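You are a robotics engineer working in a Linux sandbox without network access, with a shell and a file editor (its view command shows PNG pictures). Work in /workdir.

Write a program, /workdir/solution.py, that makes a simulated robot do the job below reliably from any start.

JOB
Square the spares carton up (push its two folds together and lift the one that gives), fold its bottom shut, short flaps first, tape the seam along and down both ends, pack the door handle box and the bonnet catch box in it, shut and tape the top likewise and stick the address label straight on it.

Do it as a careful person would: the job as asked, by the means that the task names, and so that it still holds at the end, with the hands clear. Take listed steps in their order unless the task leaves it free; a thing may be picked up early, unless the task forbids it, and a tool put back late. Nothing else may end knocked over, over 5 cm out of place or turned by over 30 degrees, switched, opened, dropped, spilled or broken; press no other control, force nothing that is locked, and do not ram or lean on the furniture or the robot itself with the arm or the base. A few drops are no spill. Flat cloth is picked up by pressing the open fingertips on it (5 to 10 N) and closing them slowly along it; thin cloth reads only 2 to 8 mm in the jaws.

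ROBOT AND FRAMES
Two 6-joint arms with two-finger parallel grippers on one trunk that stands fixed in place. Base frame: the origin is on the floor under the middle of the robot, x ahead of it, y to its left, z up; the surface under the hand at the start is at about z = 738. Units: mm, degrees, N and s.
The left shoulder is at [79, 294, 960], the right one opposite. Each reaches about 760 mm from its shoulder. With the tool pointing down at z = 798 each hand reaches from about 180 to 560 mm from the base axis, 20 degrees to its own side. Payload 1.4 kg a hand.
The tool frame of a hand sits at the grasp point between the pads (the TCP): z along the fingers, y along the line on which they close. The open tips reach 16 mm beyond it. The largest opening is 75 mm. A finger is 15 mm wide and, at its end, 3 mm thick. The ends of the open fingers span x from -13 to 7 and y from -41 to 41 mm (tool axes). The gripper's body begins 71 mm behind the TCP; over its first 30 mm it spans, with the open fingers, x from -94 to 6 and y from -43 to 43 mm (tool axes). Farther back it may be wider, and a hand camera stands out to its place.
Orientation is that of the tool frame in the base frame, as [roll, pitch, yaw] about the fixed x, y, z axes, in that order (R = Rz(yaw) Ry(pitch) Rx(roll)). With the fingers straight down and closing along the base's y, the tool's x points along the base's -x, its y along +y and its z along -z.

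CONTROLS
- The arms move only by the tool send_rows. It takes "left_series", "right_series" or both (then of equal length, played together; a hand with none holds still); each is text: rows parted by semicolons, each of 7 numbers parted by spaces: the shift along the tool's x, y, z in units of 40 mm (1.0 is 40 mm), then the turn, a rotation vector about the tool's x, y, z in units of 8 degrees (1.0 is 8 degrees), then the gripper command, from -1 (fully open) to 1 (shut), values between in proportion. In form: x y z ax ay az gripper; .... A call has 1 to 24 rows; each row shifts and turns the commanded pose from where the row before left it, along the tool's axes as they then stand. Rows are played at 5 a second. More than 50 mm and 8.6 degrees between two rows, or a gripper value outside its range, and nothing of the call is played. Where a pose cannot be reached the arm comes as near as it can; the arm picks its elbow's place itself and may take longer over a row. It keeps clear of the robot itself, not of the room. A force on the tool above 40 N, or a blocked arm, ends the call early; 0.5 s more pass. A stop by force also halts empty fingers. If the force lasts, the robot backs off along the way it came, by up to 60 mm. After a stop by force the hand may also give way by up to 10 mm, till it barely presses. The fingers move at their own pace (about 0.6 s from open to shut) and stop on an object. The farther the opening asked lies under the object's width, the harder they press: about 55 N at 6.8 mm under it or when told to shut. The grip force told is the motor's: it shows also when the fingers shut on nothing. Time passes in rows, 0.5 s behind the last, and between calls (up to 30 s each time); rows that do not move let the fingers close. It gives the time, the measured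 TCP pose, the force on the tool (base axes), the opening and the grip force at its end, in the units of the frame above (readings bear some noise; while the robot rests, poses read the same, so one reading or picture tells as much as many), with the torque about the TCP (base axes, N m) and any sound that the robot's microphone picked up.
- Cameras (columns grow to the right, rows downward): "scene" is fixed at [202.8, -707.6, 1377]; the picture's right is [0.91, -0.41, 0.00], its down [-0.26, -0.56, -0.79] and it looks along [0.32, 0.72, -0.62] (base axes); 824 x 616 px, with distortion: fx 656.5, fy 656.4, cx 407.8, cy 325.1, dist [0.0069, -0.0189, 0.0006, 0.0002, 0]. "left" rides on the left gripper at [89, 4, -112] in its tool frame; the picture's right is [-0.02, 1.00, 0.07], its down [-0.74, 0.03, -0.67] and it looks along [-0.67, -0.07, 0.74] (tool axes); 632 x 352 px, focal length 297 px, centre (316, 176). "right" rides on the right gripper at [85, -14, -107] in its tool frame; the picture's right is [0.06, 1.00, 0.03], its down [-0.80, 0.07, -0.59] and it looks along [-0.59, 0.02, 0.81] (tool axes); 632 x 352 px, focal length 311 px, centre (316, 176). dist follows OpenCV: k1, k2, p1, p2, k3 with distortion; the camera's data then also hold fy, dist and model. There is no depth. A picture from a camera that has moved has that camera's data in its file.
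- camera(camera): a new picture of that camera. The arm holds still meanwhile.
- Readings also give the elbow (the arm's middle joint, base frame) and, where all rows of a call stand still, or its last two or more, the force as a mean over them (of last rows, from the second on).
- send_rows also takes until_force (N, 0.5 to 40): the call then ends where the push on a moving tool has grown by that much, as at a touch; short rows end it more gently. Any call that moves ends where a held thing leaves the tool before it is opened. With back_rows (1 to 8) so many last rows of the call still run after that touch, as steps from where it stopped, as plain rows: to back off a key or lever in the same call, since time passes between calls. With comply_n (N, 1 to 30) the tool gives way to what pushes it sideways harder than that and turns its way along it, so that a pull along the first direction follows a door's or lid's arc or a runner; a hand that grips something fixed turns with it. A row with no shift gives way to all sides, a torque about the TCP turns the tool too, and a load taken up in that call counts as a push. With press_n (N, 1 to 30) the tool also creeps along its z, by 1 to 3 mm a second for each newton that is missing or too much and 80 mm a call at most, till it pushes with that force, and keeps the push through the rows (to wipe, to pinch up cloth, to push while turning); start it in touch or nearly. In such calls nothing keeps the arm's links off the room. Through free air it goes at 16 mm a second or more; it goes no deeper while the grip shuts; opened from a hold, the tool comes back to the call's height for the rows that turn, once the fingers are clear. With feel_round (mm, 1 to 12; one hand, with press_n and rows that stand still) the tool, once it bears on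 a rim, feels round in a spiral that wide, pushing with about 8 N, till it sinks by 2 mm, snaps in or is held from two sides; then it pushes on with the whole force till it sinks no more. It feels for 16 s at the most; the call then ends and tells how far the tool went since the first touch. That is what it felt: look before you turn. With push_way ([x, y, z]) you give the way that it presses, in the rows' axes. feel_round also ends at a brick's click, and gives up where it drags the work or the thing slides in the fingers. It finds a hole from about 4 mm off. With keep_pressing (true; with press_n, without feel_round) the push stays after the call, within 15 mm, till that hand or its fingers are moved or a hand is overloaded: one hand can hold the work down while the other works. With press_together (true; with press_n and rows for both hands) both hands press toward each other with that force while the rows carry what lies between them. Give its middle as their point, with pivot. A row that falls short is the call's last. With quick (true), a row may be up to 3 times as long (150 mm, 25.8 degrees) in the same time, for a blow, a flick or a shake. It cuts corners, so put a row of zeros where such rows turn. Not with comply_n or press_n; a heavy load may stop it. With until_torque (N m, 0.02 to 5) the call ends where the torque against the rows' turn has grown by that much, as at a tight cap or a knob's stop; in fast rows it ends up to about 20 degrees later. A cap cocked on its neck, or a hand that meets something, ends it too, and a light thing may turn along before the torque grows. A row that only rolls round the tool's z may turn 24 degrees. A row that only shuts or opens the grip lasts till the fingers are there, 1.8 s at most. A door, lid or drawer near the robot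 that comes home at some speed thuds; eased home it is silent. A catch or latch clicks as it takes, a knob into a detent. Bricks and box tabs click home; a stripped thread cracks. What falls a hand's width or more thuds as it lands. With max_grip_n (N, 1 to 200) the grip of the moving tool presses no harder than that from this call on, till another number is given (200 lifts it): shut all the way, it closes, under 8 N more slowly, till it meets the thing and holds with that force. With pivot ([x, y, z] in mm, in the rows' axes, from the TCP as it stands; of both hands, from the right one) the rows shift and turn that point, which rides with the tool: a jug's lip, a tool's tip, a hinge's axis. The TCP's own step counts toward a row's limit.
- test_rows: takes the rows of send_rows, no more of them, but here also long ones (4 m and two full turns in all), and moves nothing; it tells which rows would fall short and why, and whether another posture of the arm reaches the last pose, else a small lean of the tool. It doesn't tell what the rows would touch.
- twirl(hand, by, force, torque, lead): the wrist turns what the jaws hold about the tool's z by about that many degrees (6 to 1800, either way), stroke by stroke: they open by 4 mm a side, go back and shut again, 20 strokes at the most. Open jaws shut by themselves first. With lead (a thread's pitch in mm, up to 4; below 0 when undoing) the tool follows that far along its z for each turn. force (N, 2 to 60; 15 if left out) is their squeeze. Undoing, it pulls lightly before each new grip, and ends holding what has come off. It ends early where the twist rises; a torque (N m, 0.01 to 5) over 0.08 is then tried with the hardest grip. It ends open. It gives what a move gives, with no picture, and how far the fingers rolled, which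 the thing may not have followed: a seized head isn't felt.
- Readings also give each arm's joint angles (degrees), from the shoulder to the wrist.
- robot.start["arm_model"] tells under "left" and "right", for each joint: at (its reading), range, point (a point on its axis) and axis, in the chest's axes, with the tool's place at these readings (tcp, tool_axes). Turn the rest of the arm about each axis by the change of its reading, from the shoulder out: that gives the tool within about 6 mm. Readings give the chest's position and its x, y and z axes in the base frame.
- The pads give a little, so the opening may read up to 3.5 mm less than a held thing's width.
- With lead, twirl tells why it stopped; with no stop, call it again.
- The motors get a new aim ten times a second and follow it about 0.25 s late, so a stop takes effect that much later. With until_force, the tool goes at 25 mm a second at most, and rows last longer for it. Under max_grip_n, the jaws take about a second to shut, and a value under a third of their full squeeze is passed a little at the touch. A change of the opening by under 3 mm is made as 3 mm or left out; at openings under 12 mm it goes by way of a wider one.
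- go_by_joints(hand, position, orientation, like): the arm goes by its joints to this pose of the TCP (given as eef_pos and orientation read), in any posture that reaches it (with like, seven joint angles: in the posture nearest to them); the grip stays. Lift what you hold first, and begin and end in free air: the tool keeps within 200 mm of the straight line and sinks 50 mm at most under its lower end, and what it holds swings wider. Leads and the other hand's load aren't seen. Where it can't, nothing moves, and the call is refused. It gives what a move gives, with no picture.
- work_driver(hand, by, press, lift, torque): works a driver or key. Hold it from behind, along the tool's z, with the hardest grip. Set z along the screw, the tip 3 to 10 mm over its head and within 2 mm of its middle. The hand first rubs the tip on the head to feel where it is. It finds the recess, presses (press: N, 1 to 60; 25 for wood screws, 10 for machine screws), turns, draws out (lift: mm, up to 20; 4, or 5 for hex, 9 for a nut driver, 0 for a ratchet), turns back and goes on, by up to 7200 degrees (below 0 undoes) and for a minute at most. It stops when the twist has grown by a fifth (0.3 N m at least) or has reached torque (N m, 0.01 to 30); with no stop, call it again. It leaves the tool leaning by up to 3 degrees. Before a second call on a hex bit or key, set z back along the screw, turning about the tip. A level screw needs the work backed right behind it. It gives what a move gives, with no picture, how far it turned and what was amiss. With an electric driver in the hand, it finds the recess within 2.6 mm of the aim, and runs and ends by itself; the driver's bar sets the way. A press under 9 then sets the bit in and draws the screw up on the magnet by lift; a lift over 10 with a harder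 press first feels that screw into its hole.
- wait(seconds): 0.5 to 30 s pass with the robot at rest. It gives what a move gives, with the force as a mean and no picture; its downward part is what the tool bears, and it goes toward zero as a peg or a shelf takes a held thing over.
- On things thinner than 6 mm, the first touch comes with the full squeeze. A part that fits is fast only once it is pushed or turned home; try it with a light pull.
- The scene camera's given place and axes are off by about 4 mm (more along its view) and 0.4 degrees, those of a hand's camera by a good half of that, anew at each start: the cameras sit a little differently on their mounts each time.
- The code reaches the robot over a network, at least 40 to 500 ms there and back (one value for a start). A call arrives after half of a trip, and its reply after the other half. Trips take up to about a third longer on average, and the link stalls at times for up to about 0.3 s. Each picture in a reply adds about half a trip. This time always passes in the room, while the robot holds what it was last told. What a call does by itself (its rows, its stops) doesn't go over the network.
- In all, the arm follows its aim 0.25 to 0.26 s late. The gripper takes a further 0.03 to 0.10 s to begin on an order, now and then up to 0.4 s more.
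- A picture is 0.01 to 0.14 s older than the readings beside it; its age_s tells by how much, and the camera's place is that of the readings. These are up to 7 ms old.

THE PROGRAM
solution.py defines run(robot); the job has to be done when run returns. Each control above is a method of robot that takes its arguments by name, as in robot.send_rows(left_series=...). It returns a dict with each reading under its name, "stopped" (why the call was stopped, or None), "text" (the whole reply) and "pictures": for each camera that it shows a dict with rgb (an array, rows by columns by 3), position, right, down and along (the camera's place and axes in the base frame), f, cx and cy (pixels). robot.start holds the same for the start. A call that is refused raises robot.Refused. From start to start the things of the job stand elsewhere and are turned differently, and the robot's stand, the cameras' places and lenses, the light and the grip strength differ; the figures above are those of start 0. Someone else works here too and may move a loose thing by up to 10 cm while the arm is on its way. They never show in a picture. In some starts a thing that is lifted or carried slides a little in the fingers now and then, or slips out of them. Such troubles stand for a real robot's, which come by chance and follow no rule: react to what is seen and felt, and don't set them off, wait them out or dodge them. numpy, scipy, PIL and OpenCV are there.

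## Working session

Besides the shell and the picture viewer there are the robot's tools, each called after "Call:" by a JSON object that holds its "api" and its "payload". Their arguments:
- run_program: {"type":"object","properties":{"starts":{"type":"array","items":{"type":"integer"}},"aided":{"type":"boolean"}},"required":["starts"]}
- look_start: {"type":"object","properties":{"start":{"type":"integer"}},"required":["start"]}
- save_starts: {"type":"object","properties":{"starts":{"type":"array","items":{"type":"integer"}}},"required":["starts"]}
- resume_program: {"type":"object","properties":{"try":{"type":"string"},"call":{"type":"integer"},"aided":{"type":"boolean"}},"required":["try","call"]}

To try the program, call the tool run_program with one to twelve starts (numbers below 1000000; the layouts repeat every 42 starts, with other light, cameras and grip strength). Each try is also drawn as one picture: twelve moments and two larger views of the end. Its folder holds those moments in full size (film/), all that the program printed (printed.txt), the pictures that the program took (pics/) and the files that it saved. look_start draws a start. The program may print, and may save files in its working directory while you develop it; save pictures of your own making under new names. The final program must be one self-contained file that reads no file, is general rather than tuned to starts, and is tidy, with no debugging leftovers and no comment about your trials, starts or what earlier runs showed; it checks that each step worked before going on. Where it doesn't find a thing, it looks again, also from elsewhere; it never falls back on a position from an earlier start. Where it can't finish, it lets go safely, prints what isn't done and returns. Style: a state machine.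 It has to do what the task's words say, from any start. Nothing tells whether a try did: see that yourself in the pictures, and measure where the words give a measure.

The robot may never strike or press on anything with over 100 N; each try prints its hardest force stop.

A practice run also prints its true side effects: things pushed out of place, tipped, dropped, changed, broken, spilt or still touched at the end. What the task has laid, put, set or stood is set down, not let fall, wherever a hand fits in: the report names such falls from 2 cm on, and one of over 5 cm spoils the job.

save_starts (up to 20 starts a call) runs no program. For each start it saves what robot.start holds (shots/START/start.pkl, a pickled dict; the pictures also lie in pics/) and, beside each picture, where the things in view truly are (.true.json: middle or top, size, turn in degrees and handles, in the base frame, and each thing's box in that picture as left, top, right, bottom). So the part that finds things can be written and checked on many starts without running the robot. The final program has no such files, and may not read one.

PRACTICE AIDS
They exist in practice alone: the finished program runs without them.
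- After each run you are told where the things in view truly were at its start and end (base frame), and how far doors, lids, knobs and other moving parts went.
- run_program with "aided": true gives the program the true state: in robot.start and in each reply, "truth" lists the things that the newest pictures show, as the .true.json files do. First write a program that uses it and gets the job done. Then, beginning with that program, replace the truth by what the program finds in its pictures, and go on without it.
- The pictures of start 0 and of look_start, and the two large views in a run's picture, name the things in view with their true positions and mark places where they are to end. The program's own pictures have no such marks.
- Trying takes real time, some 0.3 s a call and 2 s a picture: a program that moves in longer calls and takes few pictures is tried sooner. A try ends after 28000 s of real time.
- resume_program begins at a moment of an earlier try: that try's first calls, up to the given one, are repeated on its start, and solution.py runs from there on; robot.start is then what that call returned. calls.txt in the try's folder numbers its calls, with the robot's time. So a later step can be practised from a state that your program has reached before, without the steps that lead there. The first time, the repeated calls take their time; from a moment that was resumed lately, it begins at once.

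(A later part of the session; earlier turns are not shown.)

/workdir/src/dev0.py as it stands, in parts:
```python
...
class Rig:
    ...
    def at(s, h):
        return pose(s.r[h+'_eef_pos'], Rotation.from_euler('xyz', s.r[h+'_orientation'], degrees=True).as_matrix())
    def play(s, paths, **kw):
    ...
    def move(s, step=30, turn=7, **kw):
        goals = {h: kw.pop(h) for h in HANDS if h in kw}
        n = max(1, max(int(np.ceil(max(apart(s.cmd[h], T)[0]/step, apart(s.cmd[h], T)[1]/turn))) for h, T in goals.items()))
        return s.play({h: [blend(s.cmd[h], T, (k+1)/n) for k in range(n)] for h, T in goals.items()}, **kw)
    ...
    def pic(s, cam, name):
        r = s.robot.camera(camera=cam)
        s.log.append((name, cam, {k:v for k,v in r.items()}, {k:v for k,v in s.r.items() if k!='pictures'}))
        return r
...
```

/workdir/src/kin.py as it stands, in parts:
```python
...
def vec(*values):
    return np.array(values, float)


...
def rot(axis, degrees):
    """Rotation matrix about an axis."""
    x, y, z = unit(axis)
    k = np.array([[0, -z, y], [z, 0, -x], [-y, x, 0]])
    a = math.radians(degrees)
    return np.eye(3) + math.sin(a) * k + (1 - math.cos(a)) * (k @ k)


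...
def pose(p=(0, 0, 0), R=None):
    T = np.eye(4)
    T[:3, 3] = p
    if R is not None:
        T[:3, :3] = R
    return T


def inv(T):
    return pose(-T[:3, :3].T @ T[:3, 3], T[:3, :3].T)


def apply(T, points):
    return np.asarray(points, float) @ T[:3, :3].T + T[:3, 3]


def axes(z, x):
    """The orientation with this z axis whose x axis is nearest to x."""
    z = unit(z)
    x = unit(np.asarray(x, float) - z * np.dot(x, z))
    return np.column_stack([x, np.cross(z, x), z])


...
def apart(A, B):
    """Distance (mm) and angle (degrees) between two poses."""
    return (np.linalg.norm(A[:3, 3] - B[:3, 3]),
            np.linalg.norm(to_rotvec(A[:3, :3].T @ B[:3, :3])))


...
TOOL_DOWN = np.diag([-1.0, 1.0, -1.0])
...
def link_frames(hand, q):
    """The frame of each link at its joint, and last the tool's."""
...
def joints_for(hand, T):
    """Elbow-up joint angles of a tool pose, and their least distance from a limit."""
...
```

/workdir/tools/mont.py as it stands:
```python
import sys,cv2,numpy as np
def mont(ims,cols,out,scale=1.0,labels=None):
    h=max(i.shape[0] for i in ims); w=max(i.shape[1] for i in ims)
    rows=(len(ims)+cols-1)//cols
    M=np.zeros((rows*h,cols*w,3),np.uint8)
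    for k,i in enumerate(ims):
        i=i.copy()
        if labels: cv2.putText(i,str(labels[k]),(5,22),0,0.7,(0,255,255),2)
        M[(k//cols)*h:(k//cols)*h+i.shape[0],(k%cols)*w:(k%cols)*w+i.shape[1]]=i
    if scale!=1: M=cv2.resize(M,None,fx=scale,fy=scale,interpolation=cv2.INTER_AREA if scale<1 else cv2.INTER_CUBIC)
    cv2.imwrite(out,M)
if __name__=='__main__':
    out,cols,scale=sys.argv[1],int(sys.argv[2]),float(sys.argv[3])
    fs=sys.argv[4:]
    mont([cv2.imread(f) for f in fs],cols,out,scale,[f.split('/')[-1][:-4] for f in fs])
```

```bash
cd /workdir; ls runs/005_start15 runs/005_start15/pics; head -c 5000 runs/005_start15/printed.txt; cut -c1-200 runs/005_start15/calls.txt | head -12; python3 tools/mont.py v/a.png 3 1 runs/005_start15/pics/*right.png
```

```text
runs/005_start15:
calls.txt
film
film.png
log.pkl
pics
printed.txt
solution.py

runs/005_start15/pics:
000_left.json
000_left.png
000_right.json
000_right.png
000_scene.json
000_scene.png
004_scene.json
004_scene.png
006_right.json
006_right.png
008_right.json
008_right.png
010_right.json
010_right.png
013_right.json
013_right.png
015_right.json
015_right.png
018_right.json
018_right.png
020_right.json
020_right.png
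024_right.json
024_right.png
026_right.json
026_right.png
028_right.json
028_right.png
030_right.json
030_right.png
['Refused', 'start']
dict_keys(['stopped', 'text', 'clock', 'left_eef_pos', 'left_orientation', 'left_force', 'left_moment', 'left_width', 'left_grasp_force', 'left_joint angles', 'left_elbow', 'right_eef_pos', 'right_orientation', 'right_force', 'right_moment', 'right_width', 'right_grasp_force', 'right_joint angles', 'right_elbow', 'chest position', 'chest axes', 'truth', 'pictures', 'arm_model'])
{'name': 'door handle box', 'centre': [286.0, 11.0, 756.0], 'size': [125.0, 43.0, 35.0], 'yaw': 59.0, 'tilt': 0, 'foot_top_z': [739.0, 773.0]}
{'name': 'bonnet catch box', 'centre': [400.0, 125.0, 757.0], 'size': [82.0, 50.0, 37.0], 'yaw': -49.0, 'tilt': 0, 'foot_top_z': [739.0, 775.0]}
{'name': 'address label', 'centre': [547.0, 11.0, 814.0], 'size': [76.0, 114.0, 0.0], 'yaw': -60.0, 'tilt': 0, 'foot_top_z': [813.0, 814.0]}
{'name': 'label feeder', 'centre': [570.0, 24.0, 776.0], 'size': [120.0, 118.0, 75.0], 'yaw': -60.0, 'tilt': 0, 'foot_top_z': [739.0, 814.0]}
{'name': 'blue tape gun', 'centre': [474.0, -550.0, 768.0], 'size': [307.0, 125.0, 58.0], 'yaw': 40.0, 'tilt': 0, 'foot_top_z': [739.0, 797.0], 'handles': [[414.0, -623.0, 768.0]]}
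STOP stopped in row 10 (left hand): the arm was blocked (forearm on something outside); the commanded pose is now the measured one
clock: 2.7
left_eef_pos: [304.7, 257.1, 978.5]
left_orientation: [-175.1, -2.7, 173.7]
left_force: [-0.3, -0.7, 1.0]
left_moment: [-0.02, 0.03, 0.0]
left_width: 75.0
left_grasp_force: 0.0
left_joint angles: [6.6, 6.7, 0.0, 98.6, 77.4, 85.1, 0.3]
left_elbow: [110.0, 293.9, 1222.2]
right_eef_pos: [327.4, -326.4, 983.3]
right_orientation: [179.9, 0.0, -179.8]
right_force: [-0.7, 0.5, -1.0]
right_moment: [0.01, 0.0, -0.03]
right_width: 75.0
right_grasp_force: 0.0
right_joint angles: [-4.9, 8.8, 0.0, 94.3, 76.9, 89.9, -5.2]
right_elbow: [119.9, -304.9, 1221.0]
left joints allow a turn about the tool's z of: [120.0, -120.0]
right joints allow a turn about the tool's z of: [130.0, -120.0]
the left forearm leant on something, up to 44 N
chest position: [-0.1, -0.1, 960.2]
chest axes: [[1.0, 0.0001, 0.0001], [-0.0001, 1.0, 0.0001], [-0.0001, -0.0001, 1.0]]
hardest press of base, trunk or arm so far: 43 N
stops so far: 1
stopped in row 10 (left hand): the arm was blocked (forearm on something outside); the commanded pose is now the measured one
dict_keys(['stopped', 'text', 'clock', 'left_eef_pos', 'left_orientation', 'left_force', 'left_moment', 'left_width', 'left_grasp_force', 'left_joint angles', 'left_elbow', 'right_eef_pos', 'right_orientation', 'right_force', 'right_moment', 'right_width', 'right_grasp_force', 'right_joint angles', 'right_elbow', "left joints allow a turn about the tool's z of", "right joints allow a turn about the tool's z of", 'the left forearm leant on something, up to 44 N', 'chest position', 'chest axes', 'hardest press of base, trunk or arm so far', 'stops so far', 'stopped in row 10 (left hand)', 'truth', 'pictures']) dict_keys([])
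a l t 2.7 [304.7 257.1 978.5] err [-25.3 -72.9  -1.5] dq [-12.06, -2.68, 4.08, 1.27, -4.91, -5.76] F [-0.3, -0.7, 1.0] w 75.0
a r t 2.7 [ 327.4 -326.4  983.3] err [-2.6  3.6  3.3] dq [0.59, -0.63, -0.01, 0.65, 0.1, 0.39] F [-0.7, 0.5, -1.0] w 75.0
b l t 3.5 [305.2 258.6 978. ] err [-24.8 -71.4  -2. ] dq [-12.06, -2.68, 4.15, 1.12, -4.41, -5.66] F [-0.3, -1.8, -0.7] w 75.0
b r t 3.5 [ 327.5 -326.9  983.1] err [-2.5  3.1  3.1] dq [0.49, -0.69, 0.09, 0.52, 0.11, 0.29] F [-0.3, 0.8, 0.2] w 75.0
c l t 4.3 [305.2 258.6 978. ] err [-24.8 -71.4  -2. ] dq [-12.06, -2.68, 4.15, 1.12, -4.41, -5.66] F [0.1, -0.2, -0.3] w 75.0
c r t 4.3 [ 327.5 -326.9  983.1] err [-2.5  3.1  3.1] dq [0.49, -0.69, 0.09, 0.52, 0.11, 0.29] F [0.0, -1.1, -0.3] w 75.0
dict_keys(['stopped', 'text', 'taken', 'truth', 'pictures']) taken
(array([-33.1,  69.1,  13.8, 112.1,  -0.8,  -3. ]), -78.77540311526536)
v r t 6.2 [ 381.2 -429.9  969.1] err [-68.8 130.1  19.1] dq [12.02, -36.09, 51.91, -24.69, 1.04, -5.14] F [2.2, -1.0, 0.6] w 75.0
{'name': 'door handle box', 'centre': [286.0, 11.0, 756.0], 'size': [125.0, 43.0, 35.0], 'yaw': 59.0, 'tilt': 0, 'foot_top_z': [739.0, 773.0]}
{'name': 'bonnet catch box', 'centre': [400.0, 125.0, 757.0], 'size': [82.0, 50.0, 37.0], 'yaw': -49.0, 'tilt': 0, 'foot_top_z': [739.0, 775.0]}
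{'name': 'address label', 'centre': [547.0, 11.0, 814.0], 'size': [76.0, 114.0, 0.0], 'yaw': -60.0, 'tilt': 0, 'foot_top_z': [813.0, 814.0]}
{'name': 'blue tape gun', 'centre': [474.0, -550.0, 768.0], 'size': [307.0, 125.0, 58.0], 'yaw': 40.0, 'tilt': 0, 'foot_top_z': [739.0, 797.0], 'handles': [[414.0, -623.0, 768.0]]}
{'name': 'label feeder', 'centre': [570.0, 24.0, 776.0], 'size': [120.0, 118.0, 75.0], 'yaw': -60.0, 'tilt': 0, 'foot_top_z': [739.0, 814.0]}
(array([-32.8,  76.9,  13.8, 103.7,   4.4,  16.7]), -64.89252633542185)
v r t 7.4 [ 414.6 -405.3  894.8] err [-65.4 134.7  24.8] dq [12.37, -37.59, 59.02, -29.77, 0.98, -4.61] F [-1.7, 0.1, -0.4] w 75.0
{'name': 'door handle box', 'centre': [286.0, 11.0, 756.0], 'size1 2.7 s send_rows
2 3.5 s send_rows
3 4.3 s send_rows
4 4.3 s camera
5 6.2 s send_rows
6 6.2 s camera
7 7.4 s send_rows
8 7.5 s camera
9 8.9 s send_rows
10 9.0 s camera
11 11.0 s send_rows
12 11.1 s camera
```

View /workdir/v/a.png

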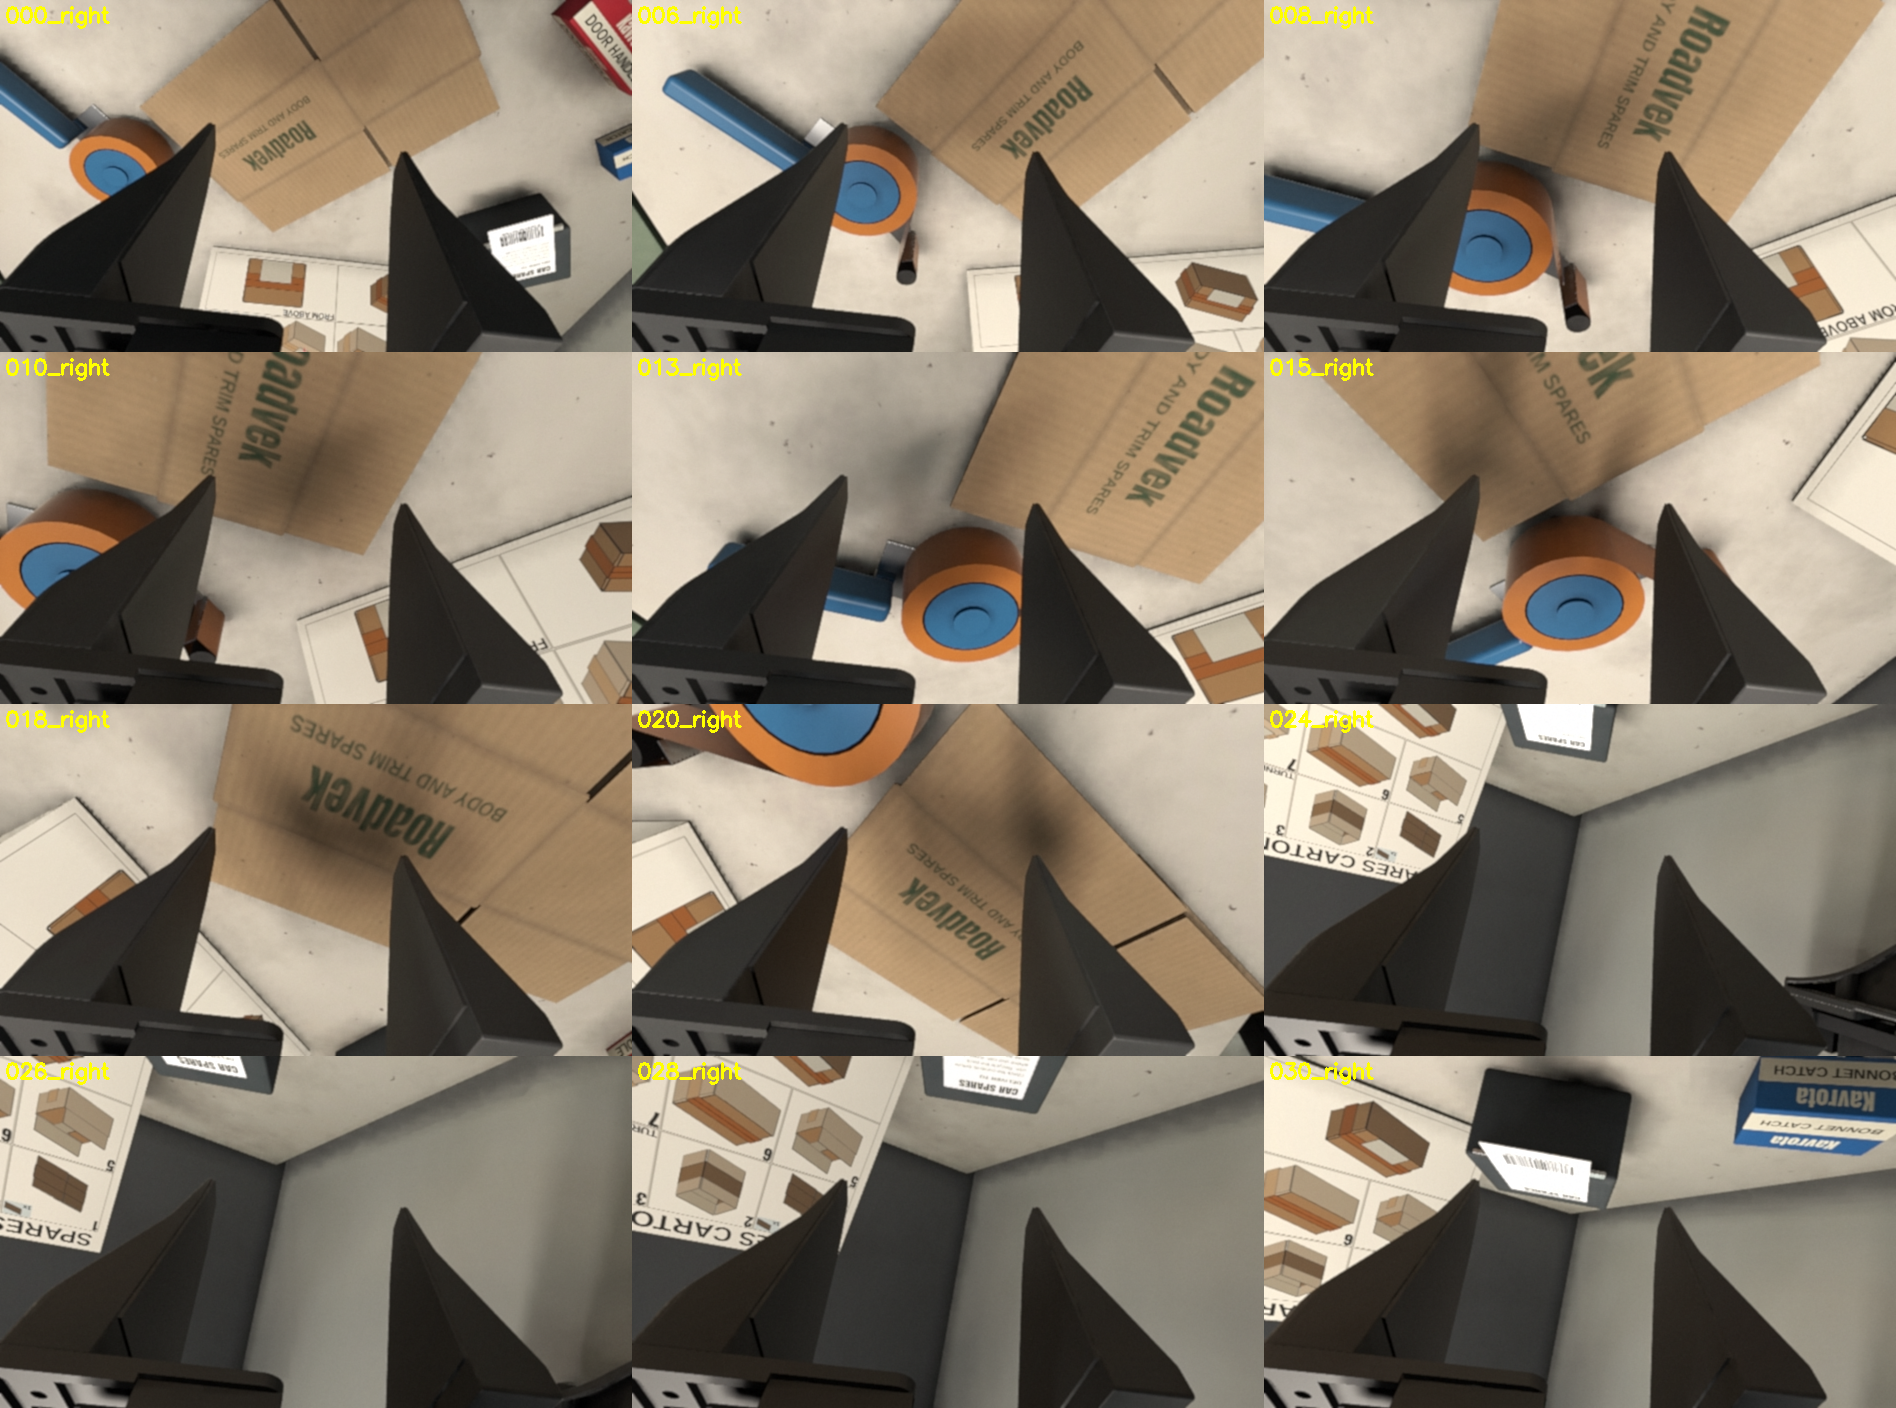

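View /workdir/runs/005_start15/film.png

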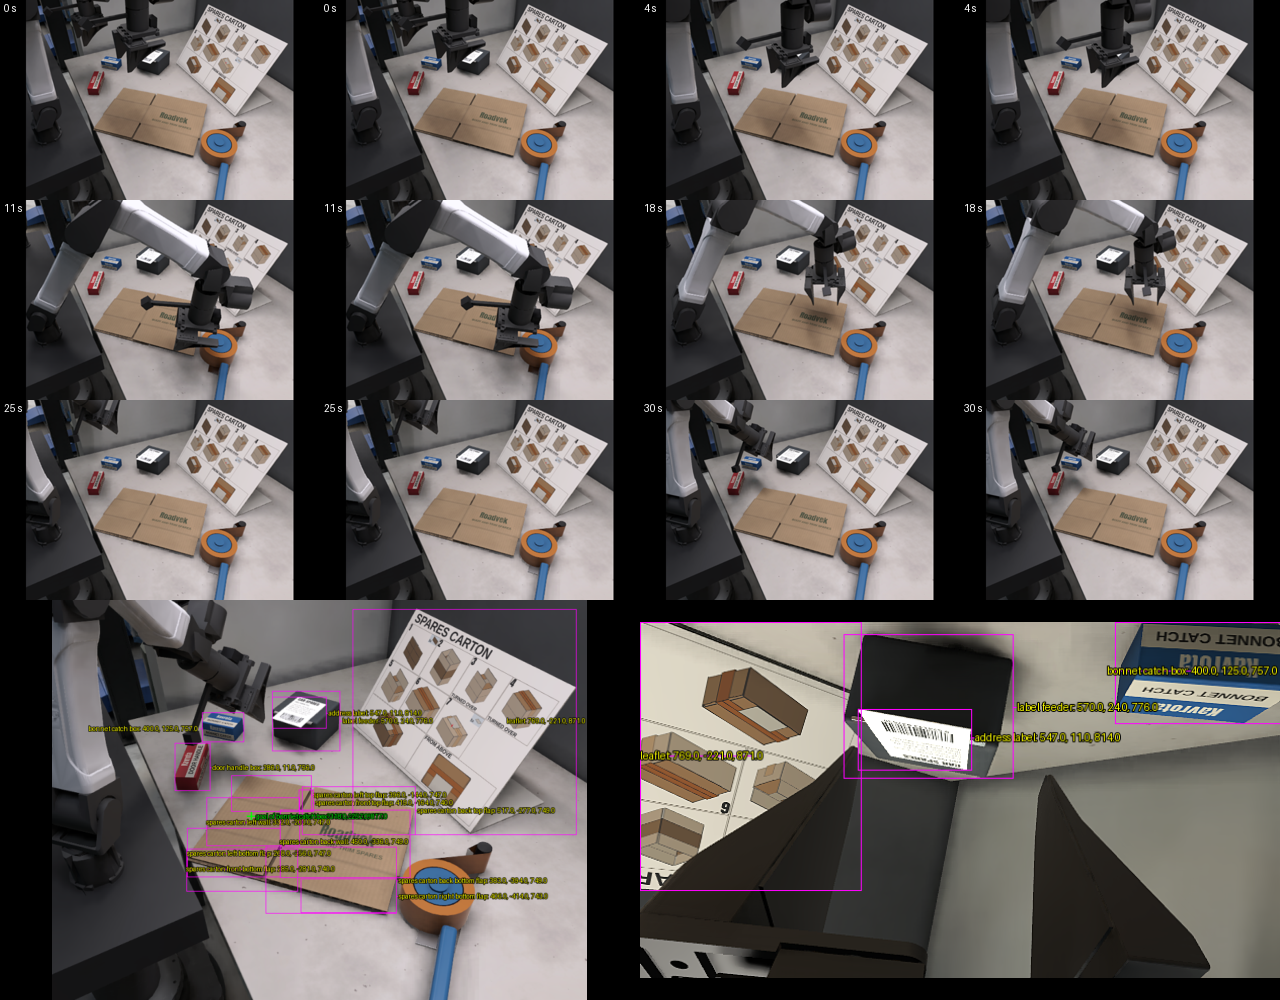

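```bash
cd /workdir && cat > tools/common.py <<'E'
import sys,pickle,json,glob,os
sys.path.insert(0,'/workdir/tools')
from mont import mont
exec(open('/workdir/src/kin.py').read())
np.set_printoptions(precision=1,suppress=True,linewidth=170)
def load(s):
    st=pickle.load(open(f'/workdir/shots/{s}/start.pkl','rb'))
    T={}
    for c in ['scene','right','left']:
        for t in json.load(open(f'/workdir/shots/{s}/pics/000_{c}.true.json'))['things']: T[t['name']]=t
    return st,T
def loadpic(f):
    P=json.load(open(f[:-4]+'.json')); P={k:(np.array(v) if isinstance(v,list) else v) for k,v in P.items()}
    P['rgb']=cv2.imread(f)[:,:,::-1].copy(); return P
def proj(P,pts):
    d=np.asarray(pts,float)-P['position']
    z=d@P['along']; z=np.where(z<1,np.nan,z); x=d@P['right']/z; y=d@P['down']/z
    if 'dist' in P:
        k1,k2,p1,p2,k3=P['dist']; r2=x*x+y*y; r2=np.where(r2>1.2,np.nan,r2); s=1+k1*r2+k2*r2*r2+k3*r2**3
        x,y=x*s+2*p1*x*y+p2*(r2+2*x*x),y*s+p1*(r2+2*y*y)+2*p2*x*y
    return np.stack([P['cx']+P['f']*x,P['cy']+P.get('fy',P['f'])*y],-1)
def ray(P,uv):
    uv=np.asarray(uv,float).reshape(-1,1,2)
    K=np.array([[P['f'],0,P['cx']],[0,P.get('fy',P['f']),P['cy']],[0,0,1]])
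    n=cv2.undistortPoints(uv,K,np.array(P.get('dist',np.zeros(5)),float)).reshape(-1,2)
    return n[:,:1]*P['right']+n[:,1:]*P['down']+P['along']
def back(P,uv,z):
    d=ray(P,uv); return P['position']+d*((z-P['position'][2])/d[:,2:])
def topdown(P,z,x0=-100,x1=1100,y0=-1000,y1=700,res=4):
    xs=np.arange(x1,x0,-res); ys=np.arange(y1,y0,-res)
    G=np.stack(list(np.meshgrid(xs,ys,indexing='ij'))+[np.full((len(xs),len(ys)),z)],-1)
    uv=np.nan_to_num(proj(P,G),nan=-99).astype(np.float32)
    return cv2.remap(P['rgb'][:,:,::-1].copy(),uv[...,0],uv[...,1],cv2.INTER_CUBIC if res<1.5 else cv2.INTER_LINEAR)
E
python3 - <<'E'
exec(open('tools/common.py').read())
ims=[];S=[1,3,15,22,23,24,25,27,32,33,34,36]
for s in S:
    st,T=load(s); z=T['door handle box']['foot_top_z'][0]
    im=topdown(st['pictures']['scene'],z)
    for y in (300,-300): cv2.circle(im,((700-y)//4,(1100-60)//4),4,(0,0,255),-1);cv2.circle(im,((700-y)//4,(1100-60)//4),120,(0,0,255),1)
    ims.append(im)
mont(ims,4,'v/a.png',1,S)
E
```

```text
(no output)
```

View /workdir/v/a.png

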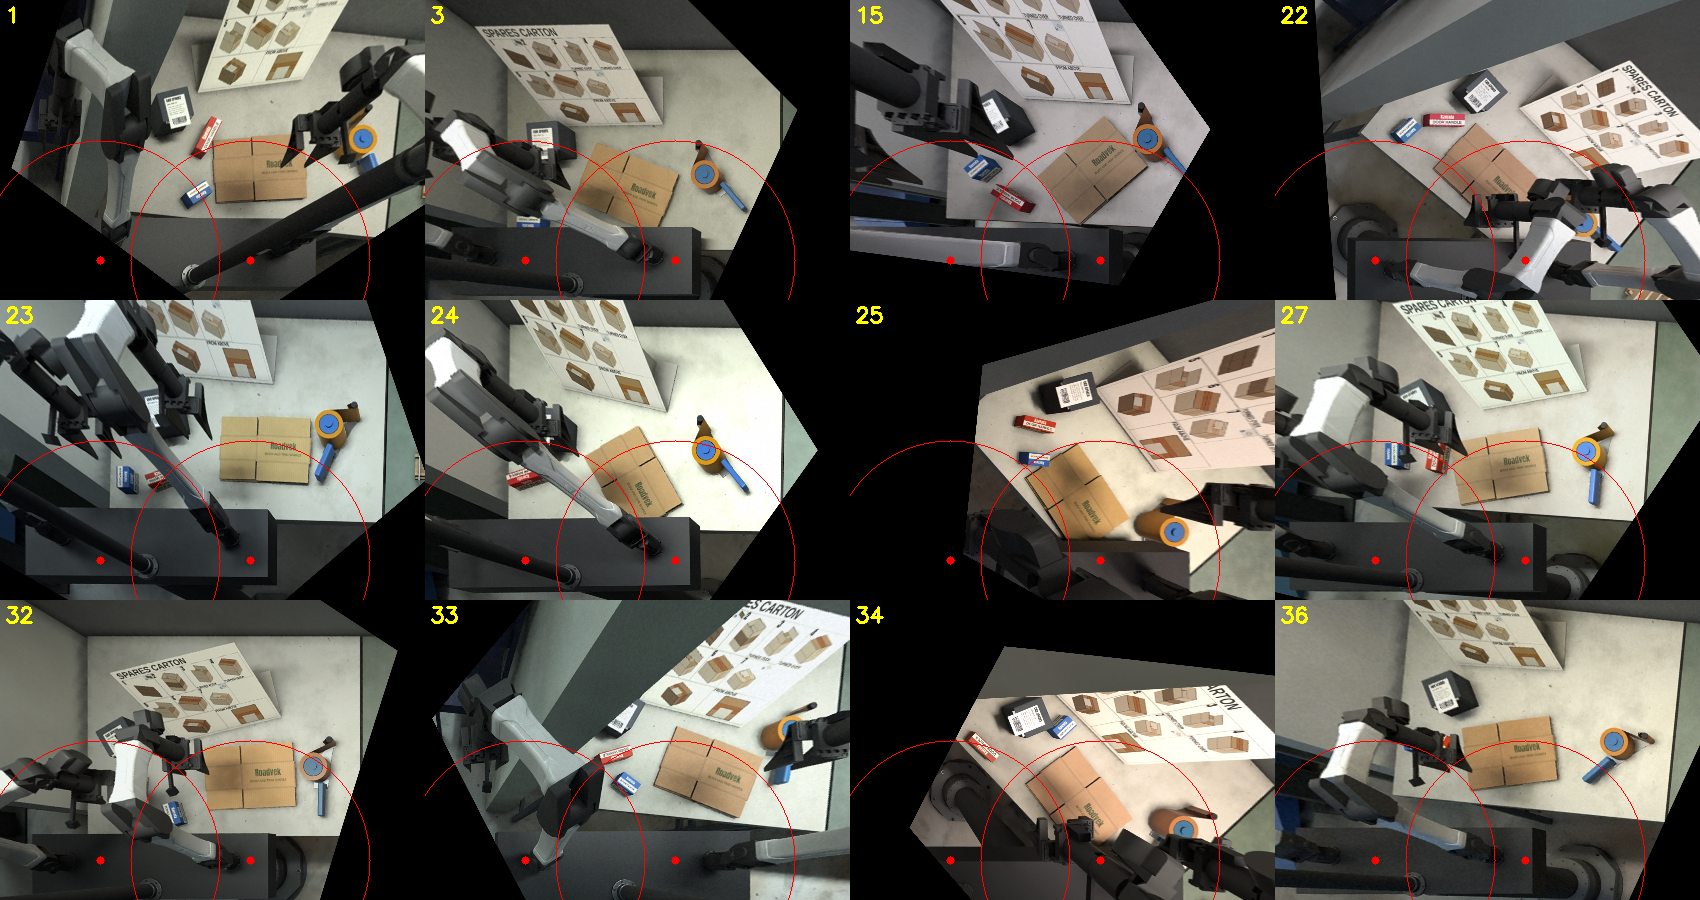

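```bash
cd /workdir && cat >> src/dev0.py <<'E'
    def joint_move(s, h, T, step=6):
        q0 = joints_for(h, s.cmd[h])[0]; q1, m = joints_for(h, T)
        assert m > 0, (q1, m)
        n = 1
        while True:
            path = [link_frames(h, q0 + (q1-q0)*(k+1)/n)[-1] for k in range(n)]
            if all(apart(a, b)[0] < 35 and apart(a, b)[1] < 8 for a, b in zip([s.cmd[h]]+path, path)): break
            n += 1
        return s.play({h: path})
E
cat > exp/e2.py <<'E'

def run(robot):
    g = Rig(robot)
    h='right'
    P=robot.start['pictures'][h]
    C=inv(g.at(h))@pose(P['position'],np.column_stack([P['right'],P['down'],P['along']]))
    def view(target,az,el,dist,name,zmin=825):
        eye=vec(*target)+dist*(rot(Z,az)@rot(Y,-el)@X)
        best=None
        for roll in range(0,360,10):
            T=pose(eye,axes(vec(*target)-eye,X+0.1*Y)@rot(Z,roll)@rot(X,-8))@inv(C)
            q,m=joints_for(h,T)
            if T[2,3]<zmin or apply(T,vec(-94,0,-71))[2]<zmin+20: continue
            if best is None or m>best[0]: best=(m,T,q)
        if best is None or best[0]<2: print(name,'no'); return
        g.joint_move(h,best[1]); g.pic(h,name)
    g.move(right=pose([330,-330,980],TOOL_DOWN))
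    c=vec(306,-498,773); u=rot(Z,-21)@X
    view(c,0,89,300,'top')
    view(c+u*110,0,89,200,'top2')
    view(c+u*110,-110,55,170,'s1')
    view(c+u*110,-160,55,170,'s2')
    view(c+u*110,160,50,170,'s3')
    view(c+u*110,110,40,170,'s4',790)
    view(c+u*110,70,40,170,'s5',790)
    view(c+u*110,20,50,170,'s6',790)
    view(c+u*110,-40,55,170,'s7',800)
    view(c-u*30,70,50,170,'s8')
    view(c-u*30,-130,55,170,'s9')
    g.joint_move(h,pose([330,-330,980],TOOL_DOWN))
    r=g.pic('scene','sc')
    g.move(right=pose([430,-330,1000],rot(Y,-30)@TOOL_DOWN))
    r=g.pic(h,'lf')
    L=[t for t in r['truth'] if t['name']=='leaflet']
    print(L)
    if L:
        c=vec(*L[0]['centre']); yaw=L[0]['yaw']; u=rot(Z,yaw)@X; n=rot(Z,yaw-90)@X
        c=c+n*20
        for d,dz in [(-100,60),(100,60),(-100,-60),(100,-60)]:
            view(c+u*d+Z*dz-n*dz*0.5,yaw-90,28,230,'leaf')
E
cat src/kin.py src/dev0.py exp/e2.py > solution.py
```

```text
(no output)
```

Call:
{"api": "run_program", "payload": {"starts": [39], "aided": true}}

```text
start 39: the program ran to its end; ended at 36 s after 22 calls; force stops 0; side effects: none; picture: runs/006_start39/film.png
truly, at the start (base frame, mm): spares carton middle [478.0, -73.0, 746.0], turned -153.0 degrees; door handle box middle [545.0, 137.0, 761.0], turned 102.0 degrees; spares carton inside top [458.0, -34.0, 823.0], turned -153.0 degrees; bonnet catch box middle [678.0, 88.0, 762.0], turned -180.0 degrees; address label middle [708.0, -50.0, 819.0], turned -126.0 degrees; spares carton back wall middle [344.0, -141.0, 755.0], turned to 178.0 degrees (shut 90.0, open 0.0); spares carton back bottom flap middle [304.0, -61.0, 755.0], turned to 0.0 degrees (shut 90.0, open 0.0); spares carton right bottom flap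 middle [279.0, -78.0, 749.0], turned to -0.0 degrees (shut 90.0, open 0.0); spares carton back top flap middle [384.0, -220.0, 755.0], turned to 0.0 degrees (shut 90.0, open 0.0); spares carton left bottom flap middle [467.0, 16.0, 753.0], turned to 0.0 degrees (shut 90.0, open 0.0); spares carton front bottom flap middle [438.0, 6.0, 746.0], turned to 0.0 degrees (shut 90.0, open 0.0); spares carton left wall middle [505.0, -60.0, 753.0], turned to 2.0 degrees (shut 90.0, open 0.0); spares carton front top flap middle [518.0, -153.0, 746.0], turned to 0.0 degrees (shut 90.0, open 0.0); spares carton left top flap middle [543.0, -136.0, 753.0], turned to 0.0 degrees (shut 90.0, open 0.0); blue tape gun middle [306.0, -498.0, 773.0], turned -21.0 degrees
truly, at the end (base frame, mm): spares carton middle [478.0, -73.0, 746.0], turned -153.0 degrees; door handle box middle [545.0, 137.0, 761.0], turned 102.0 degrees; spares carton inside top [458.0, -34.0, 823.0], turned -153.0 degrees; bonnet catch box middle [678.0, 88.0, 762.0], turned -180.0 degrees; address label middle [708.0, -50.0, 819.0], turned -126.0 degrees; leaflet middle [805.0, -311.0, 877.0], turned -142.0 degrees; spares carton left top flap middle [543.0, -136.0, 753.0], turned to 0.0 degrees (shut 90.0, open 0.0); spares carton front top flap middle [518.0, -153.0, 746.0], turned to 0.0 degrees (shut 90.0, open 0.0); label feeder middle [729.0, -65.0, 782.0], turned -126.0 degrees; spares carton left wall middle [505.0, -60.0, 753.0], turned to 2.0 degrees (shut 90.0, open 0.0); blue tape gun middle [427.0, -413.0, 773.0], turned -117.0 degrees; spares carton back top flap middle [384.0, -220.0, 755.0], turned to 0.0 degrees (shut 90.0, open 0.0); spares carton left bottom flap middle [467.0, 16.0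, 753.0], turned to 0.0 degrees (shut 90.0, open 0.0); spares carton front bottom flap middle [438.0, 6.0, 746.0], turned to 0.0 degrees (shut 90.0, open 0.0); spares carton back bottom flap middle [304.0, -61.0, 755.0], turned to 0.0 degrees (shut 90.0, open 0.0); spares carton right bottom flap middle [279.0, -78.0, 749.0], turned to -0.0 degrees (shut 90.0, open 0.0)
truly, parts that move: spares carton back wall turns from 90 (shut) to 0 (open) degrees: 178 at the start, 178 to 178 on the way, 178 at the end; spares carton back bottom flap turns from 90 (shut) to 0 (open) degrees: 0 at the start, 0 to 0 on the way, 0 at the end; spares carton right bottom flap turns from 90 (shut) to 0 (open) degrees: -0 at the start, -0 to -0 on the way, -0 at the end; spares carton back top flap turns from 90 (shut) to 0 (open) degrees: 0 at the start, 0 to 0 on the way, 0 at the end; spares carton left bottom flap turns from 90 (shut) to 0 (open) degrees: 0 at the start, 0 to 0 on the way, 0 at the end; spares carton front bottom flap turns from 90 (shut) to 0 (open) degrees: 0 at the start, 0 to 0 on the way, 0 at the end; spares carton left wall turns from 90 (shut) to 0 (open) degrees: 2 at the start, 2 to 2 on the way, 2 at the end; spares carton front top flap turns from 90 (shut) to 0 (open) degrees: 0 at the start, 0 to 0 on the way, 0 at the end
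s1 no
s2 no
s3 no
s8 no
s9 no
[{'name': 'leaflet', 'centre': [805.0, -311.0, 877.0], 'size': [420.0, 193.0, 265.0], 'yaw': -142.0, 'tilt': 0, 'foot_top_z': [744.0, 1010.0]}]
leaf no
leaf no
```

```bash
cd /workdir; python3 tools/mont.py v/a.png 3 1 $(ls runs/006_start39/pics/*right.png | tail -n +2)
```

```text
(no output)
```

View /workdir/v/a.png

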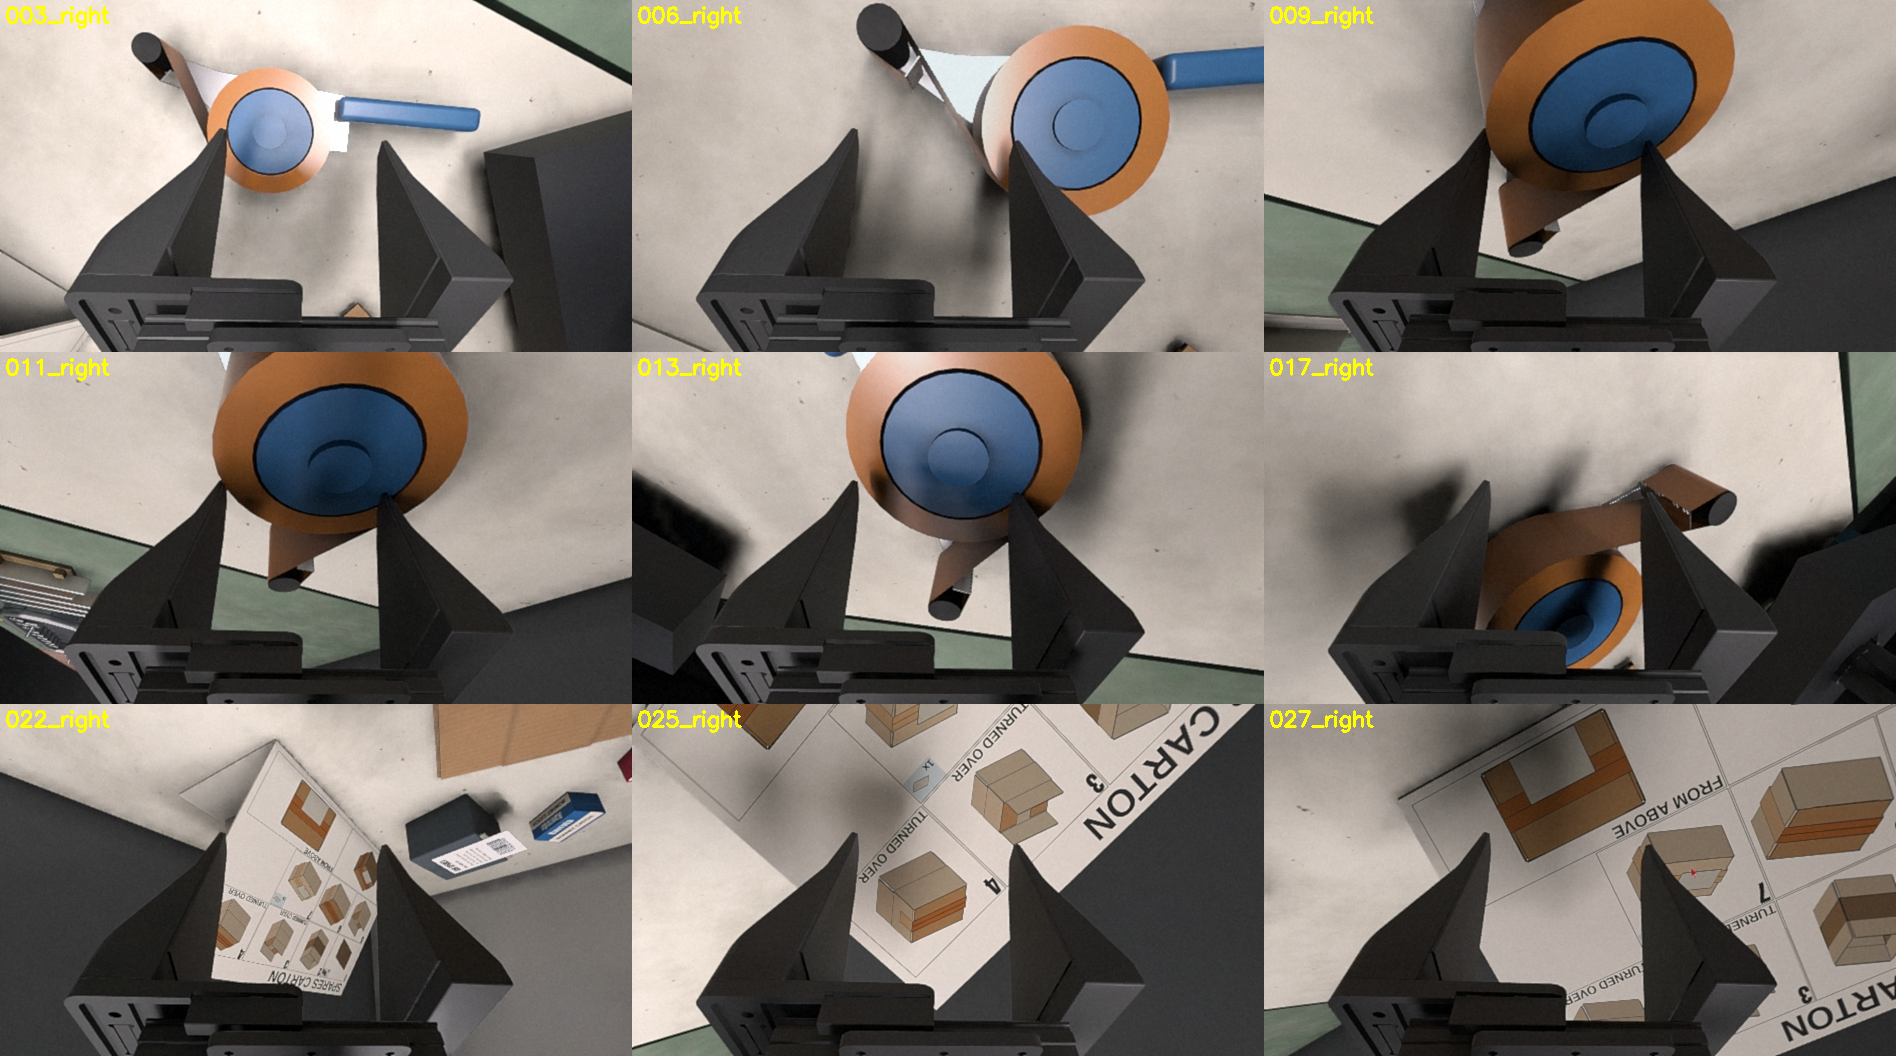

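```bash
cd /workdir && python3 - <<'E'
exec(open('tools/common.py').read())
a=cv2.imread('runs/006_start39/pics/006_right.png')[0:180,200:400]
b=cv2.imread('runs/006_start39/pics/017_right.png')[80:230,300:500]
c=cv2.imread('runs/006_start39/pics/003_right.png')[10:200,110:500]
d=cv2.imread('runs/006_start39/pics/013_right.png')[150:290,260:400]
ims=[cv2.resize(i,None,fx=f,fy=f,interpolation=cv2.INTER_CUBIC) for i,f in ((a,3.5),(b,4),(c,2.2),(d,4))]
mont(ims,2,'v/a.png')
st,T=load(26); im=st['pictures']['scene']['rgb'][:,:,::-1].copy()
src=np.float32([[583,50],[900,165],[690,410],[483,232]])
st,T=load(25); im2=st['pictures']['scene']['rgb'][:,:,::-1].copy()
o1=cv2.warpPerspective(im,cv2.getPerspectiveTransform(src,np.float32([[0,0],[900,0],[900,640],[0,640]])),(900,640),flags=cv2.INTER_CUBIC)
o2=cv2.warpPerspective(im2,cv2.getPerspectiveTransform(np.float32([[82,130],[330,72],[388,247],[177,342]]),np.float32([[0,0],[900,0],[900,640],[0,640]])),(900,640),flags=cv2.INTER_CUBIC)
mont([o1,o2],2,'v/b.png')
E
```

```text
(no output)
```

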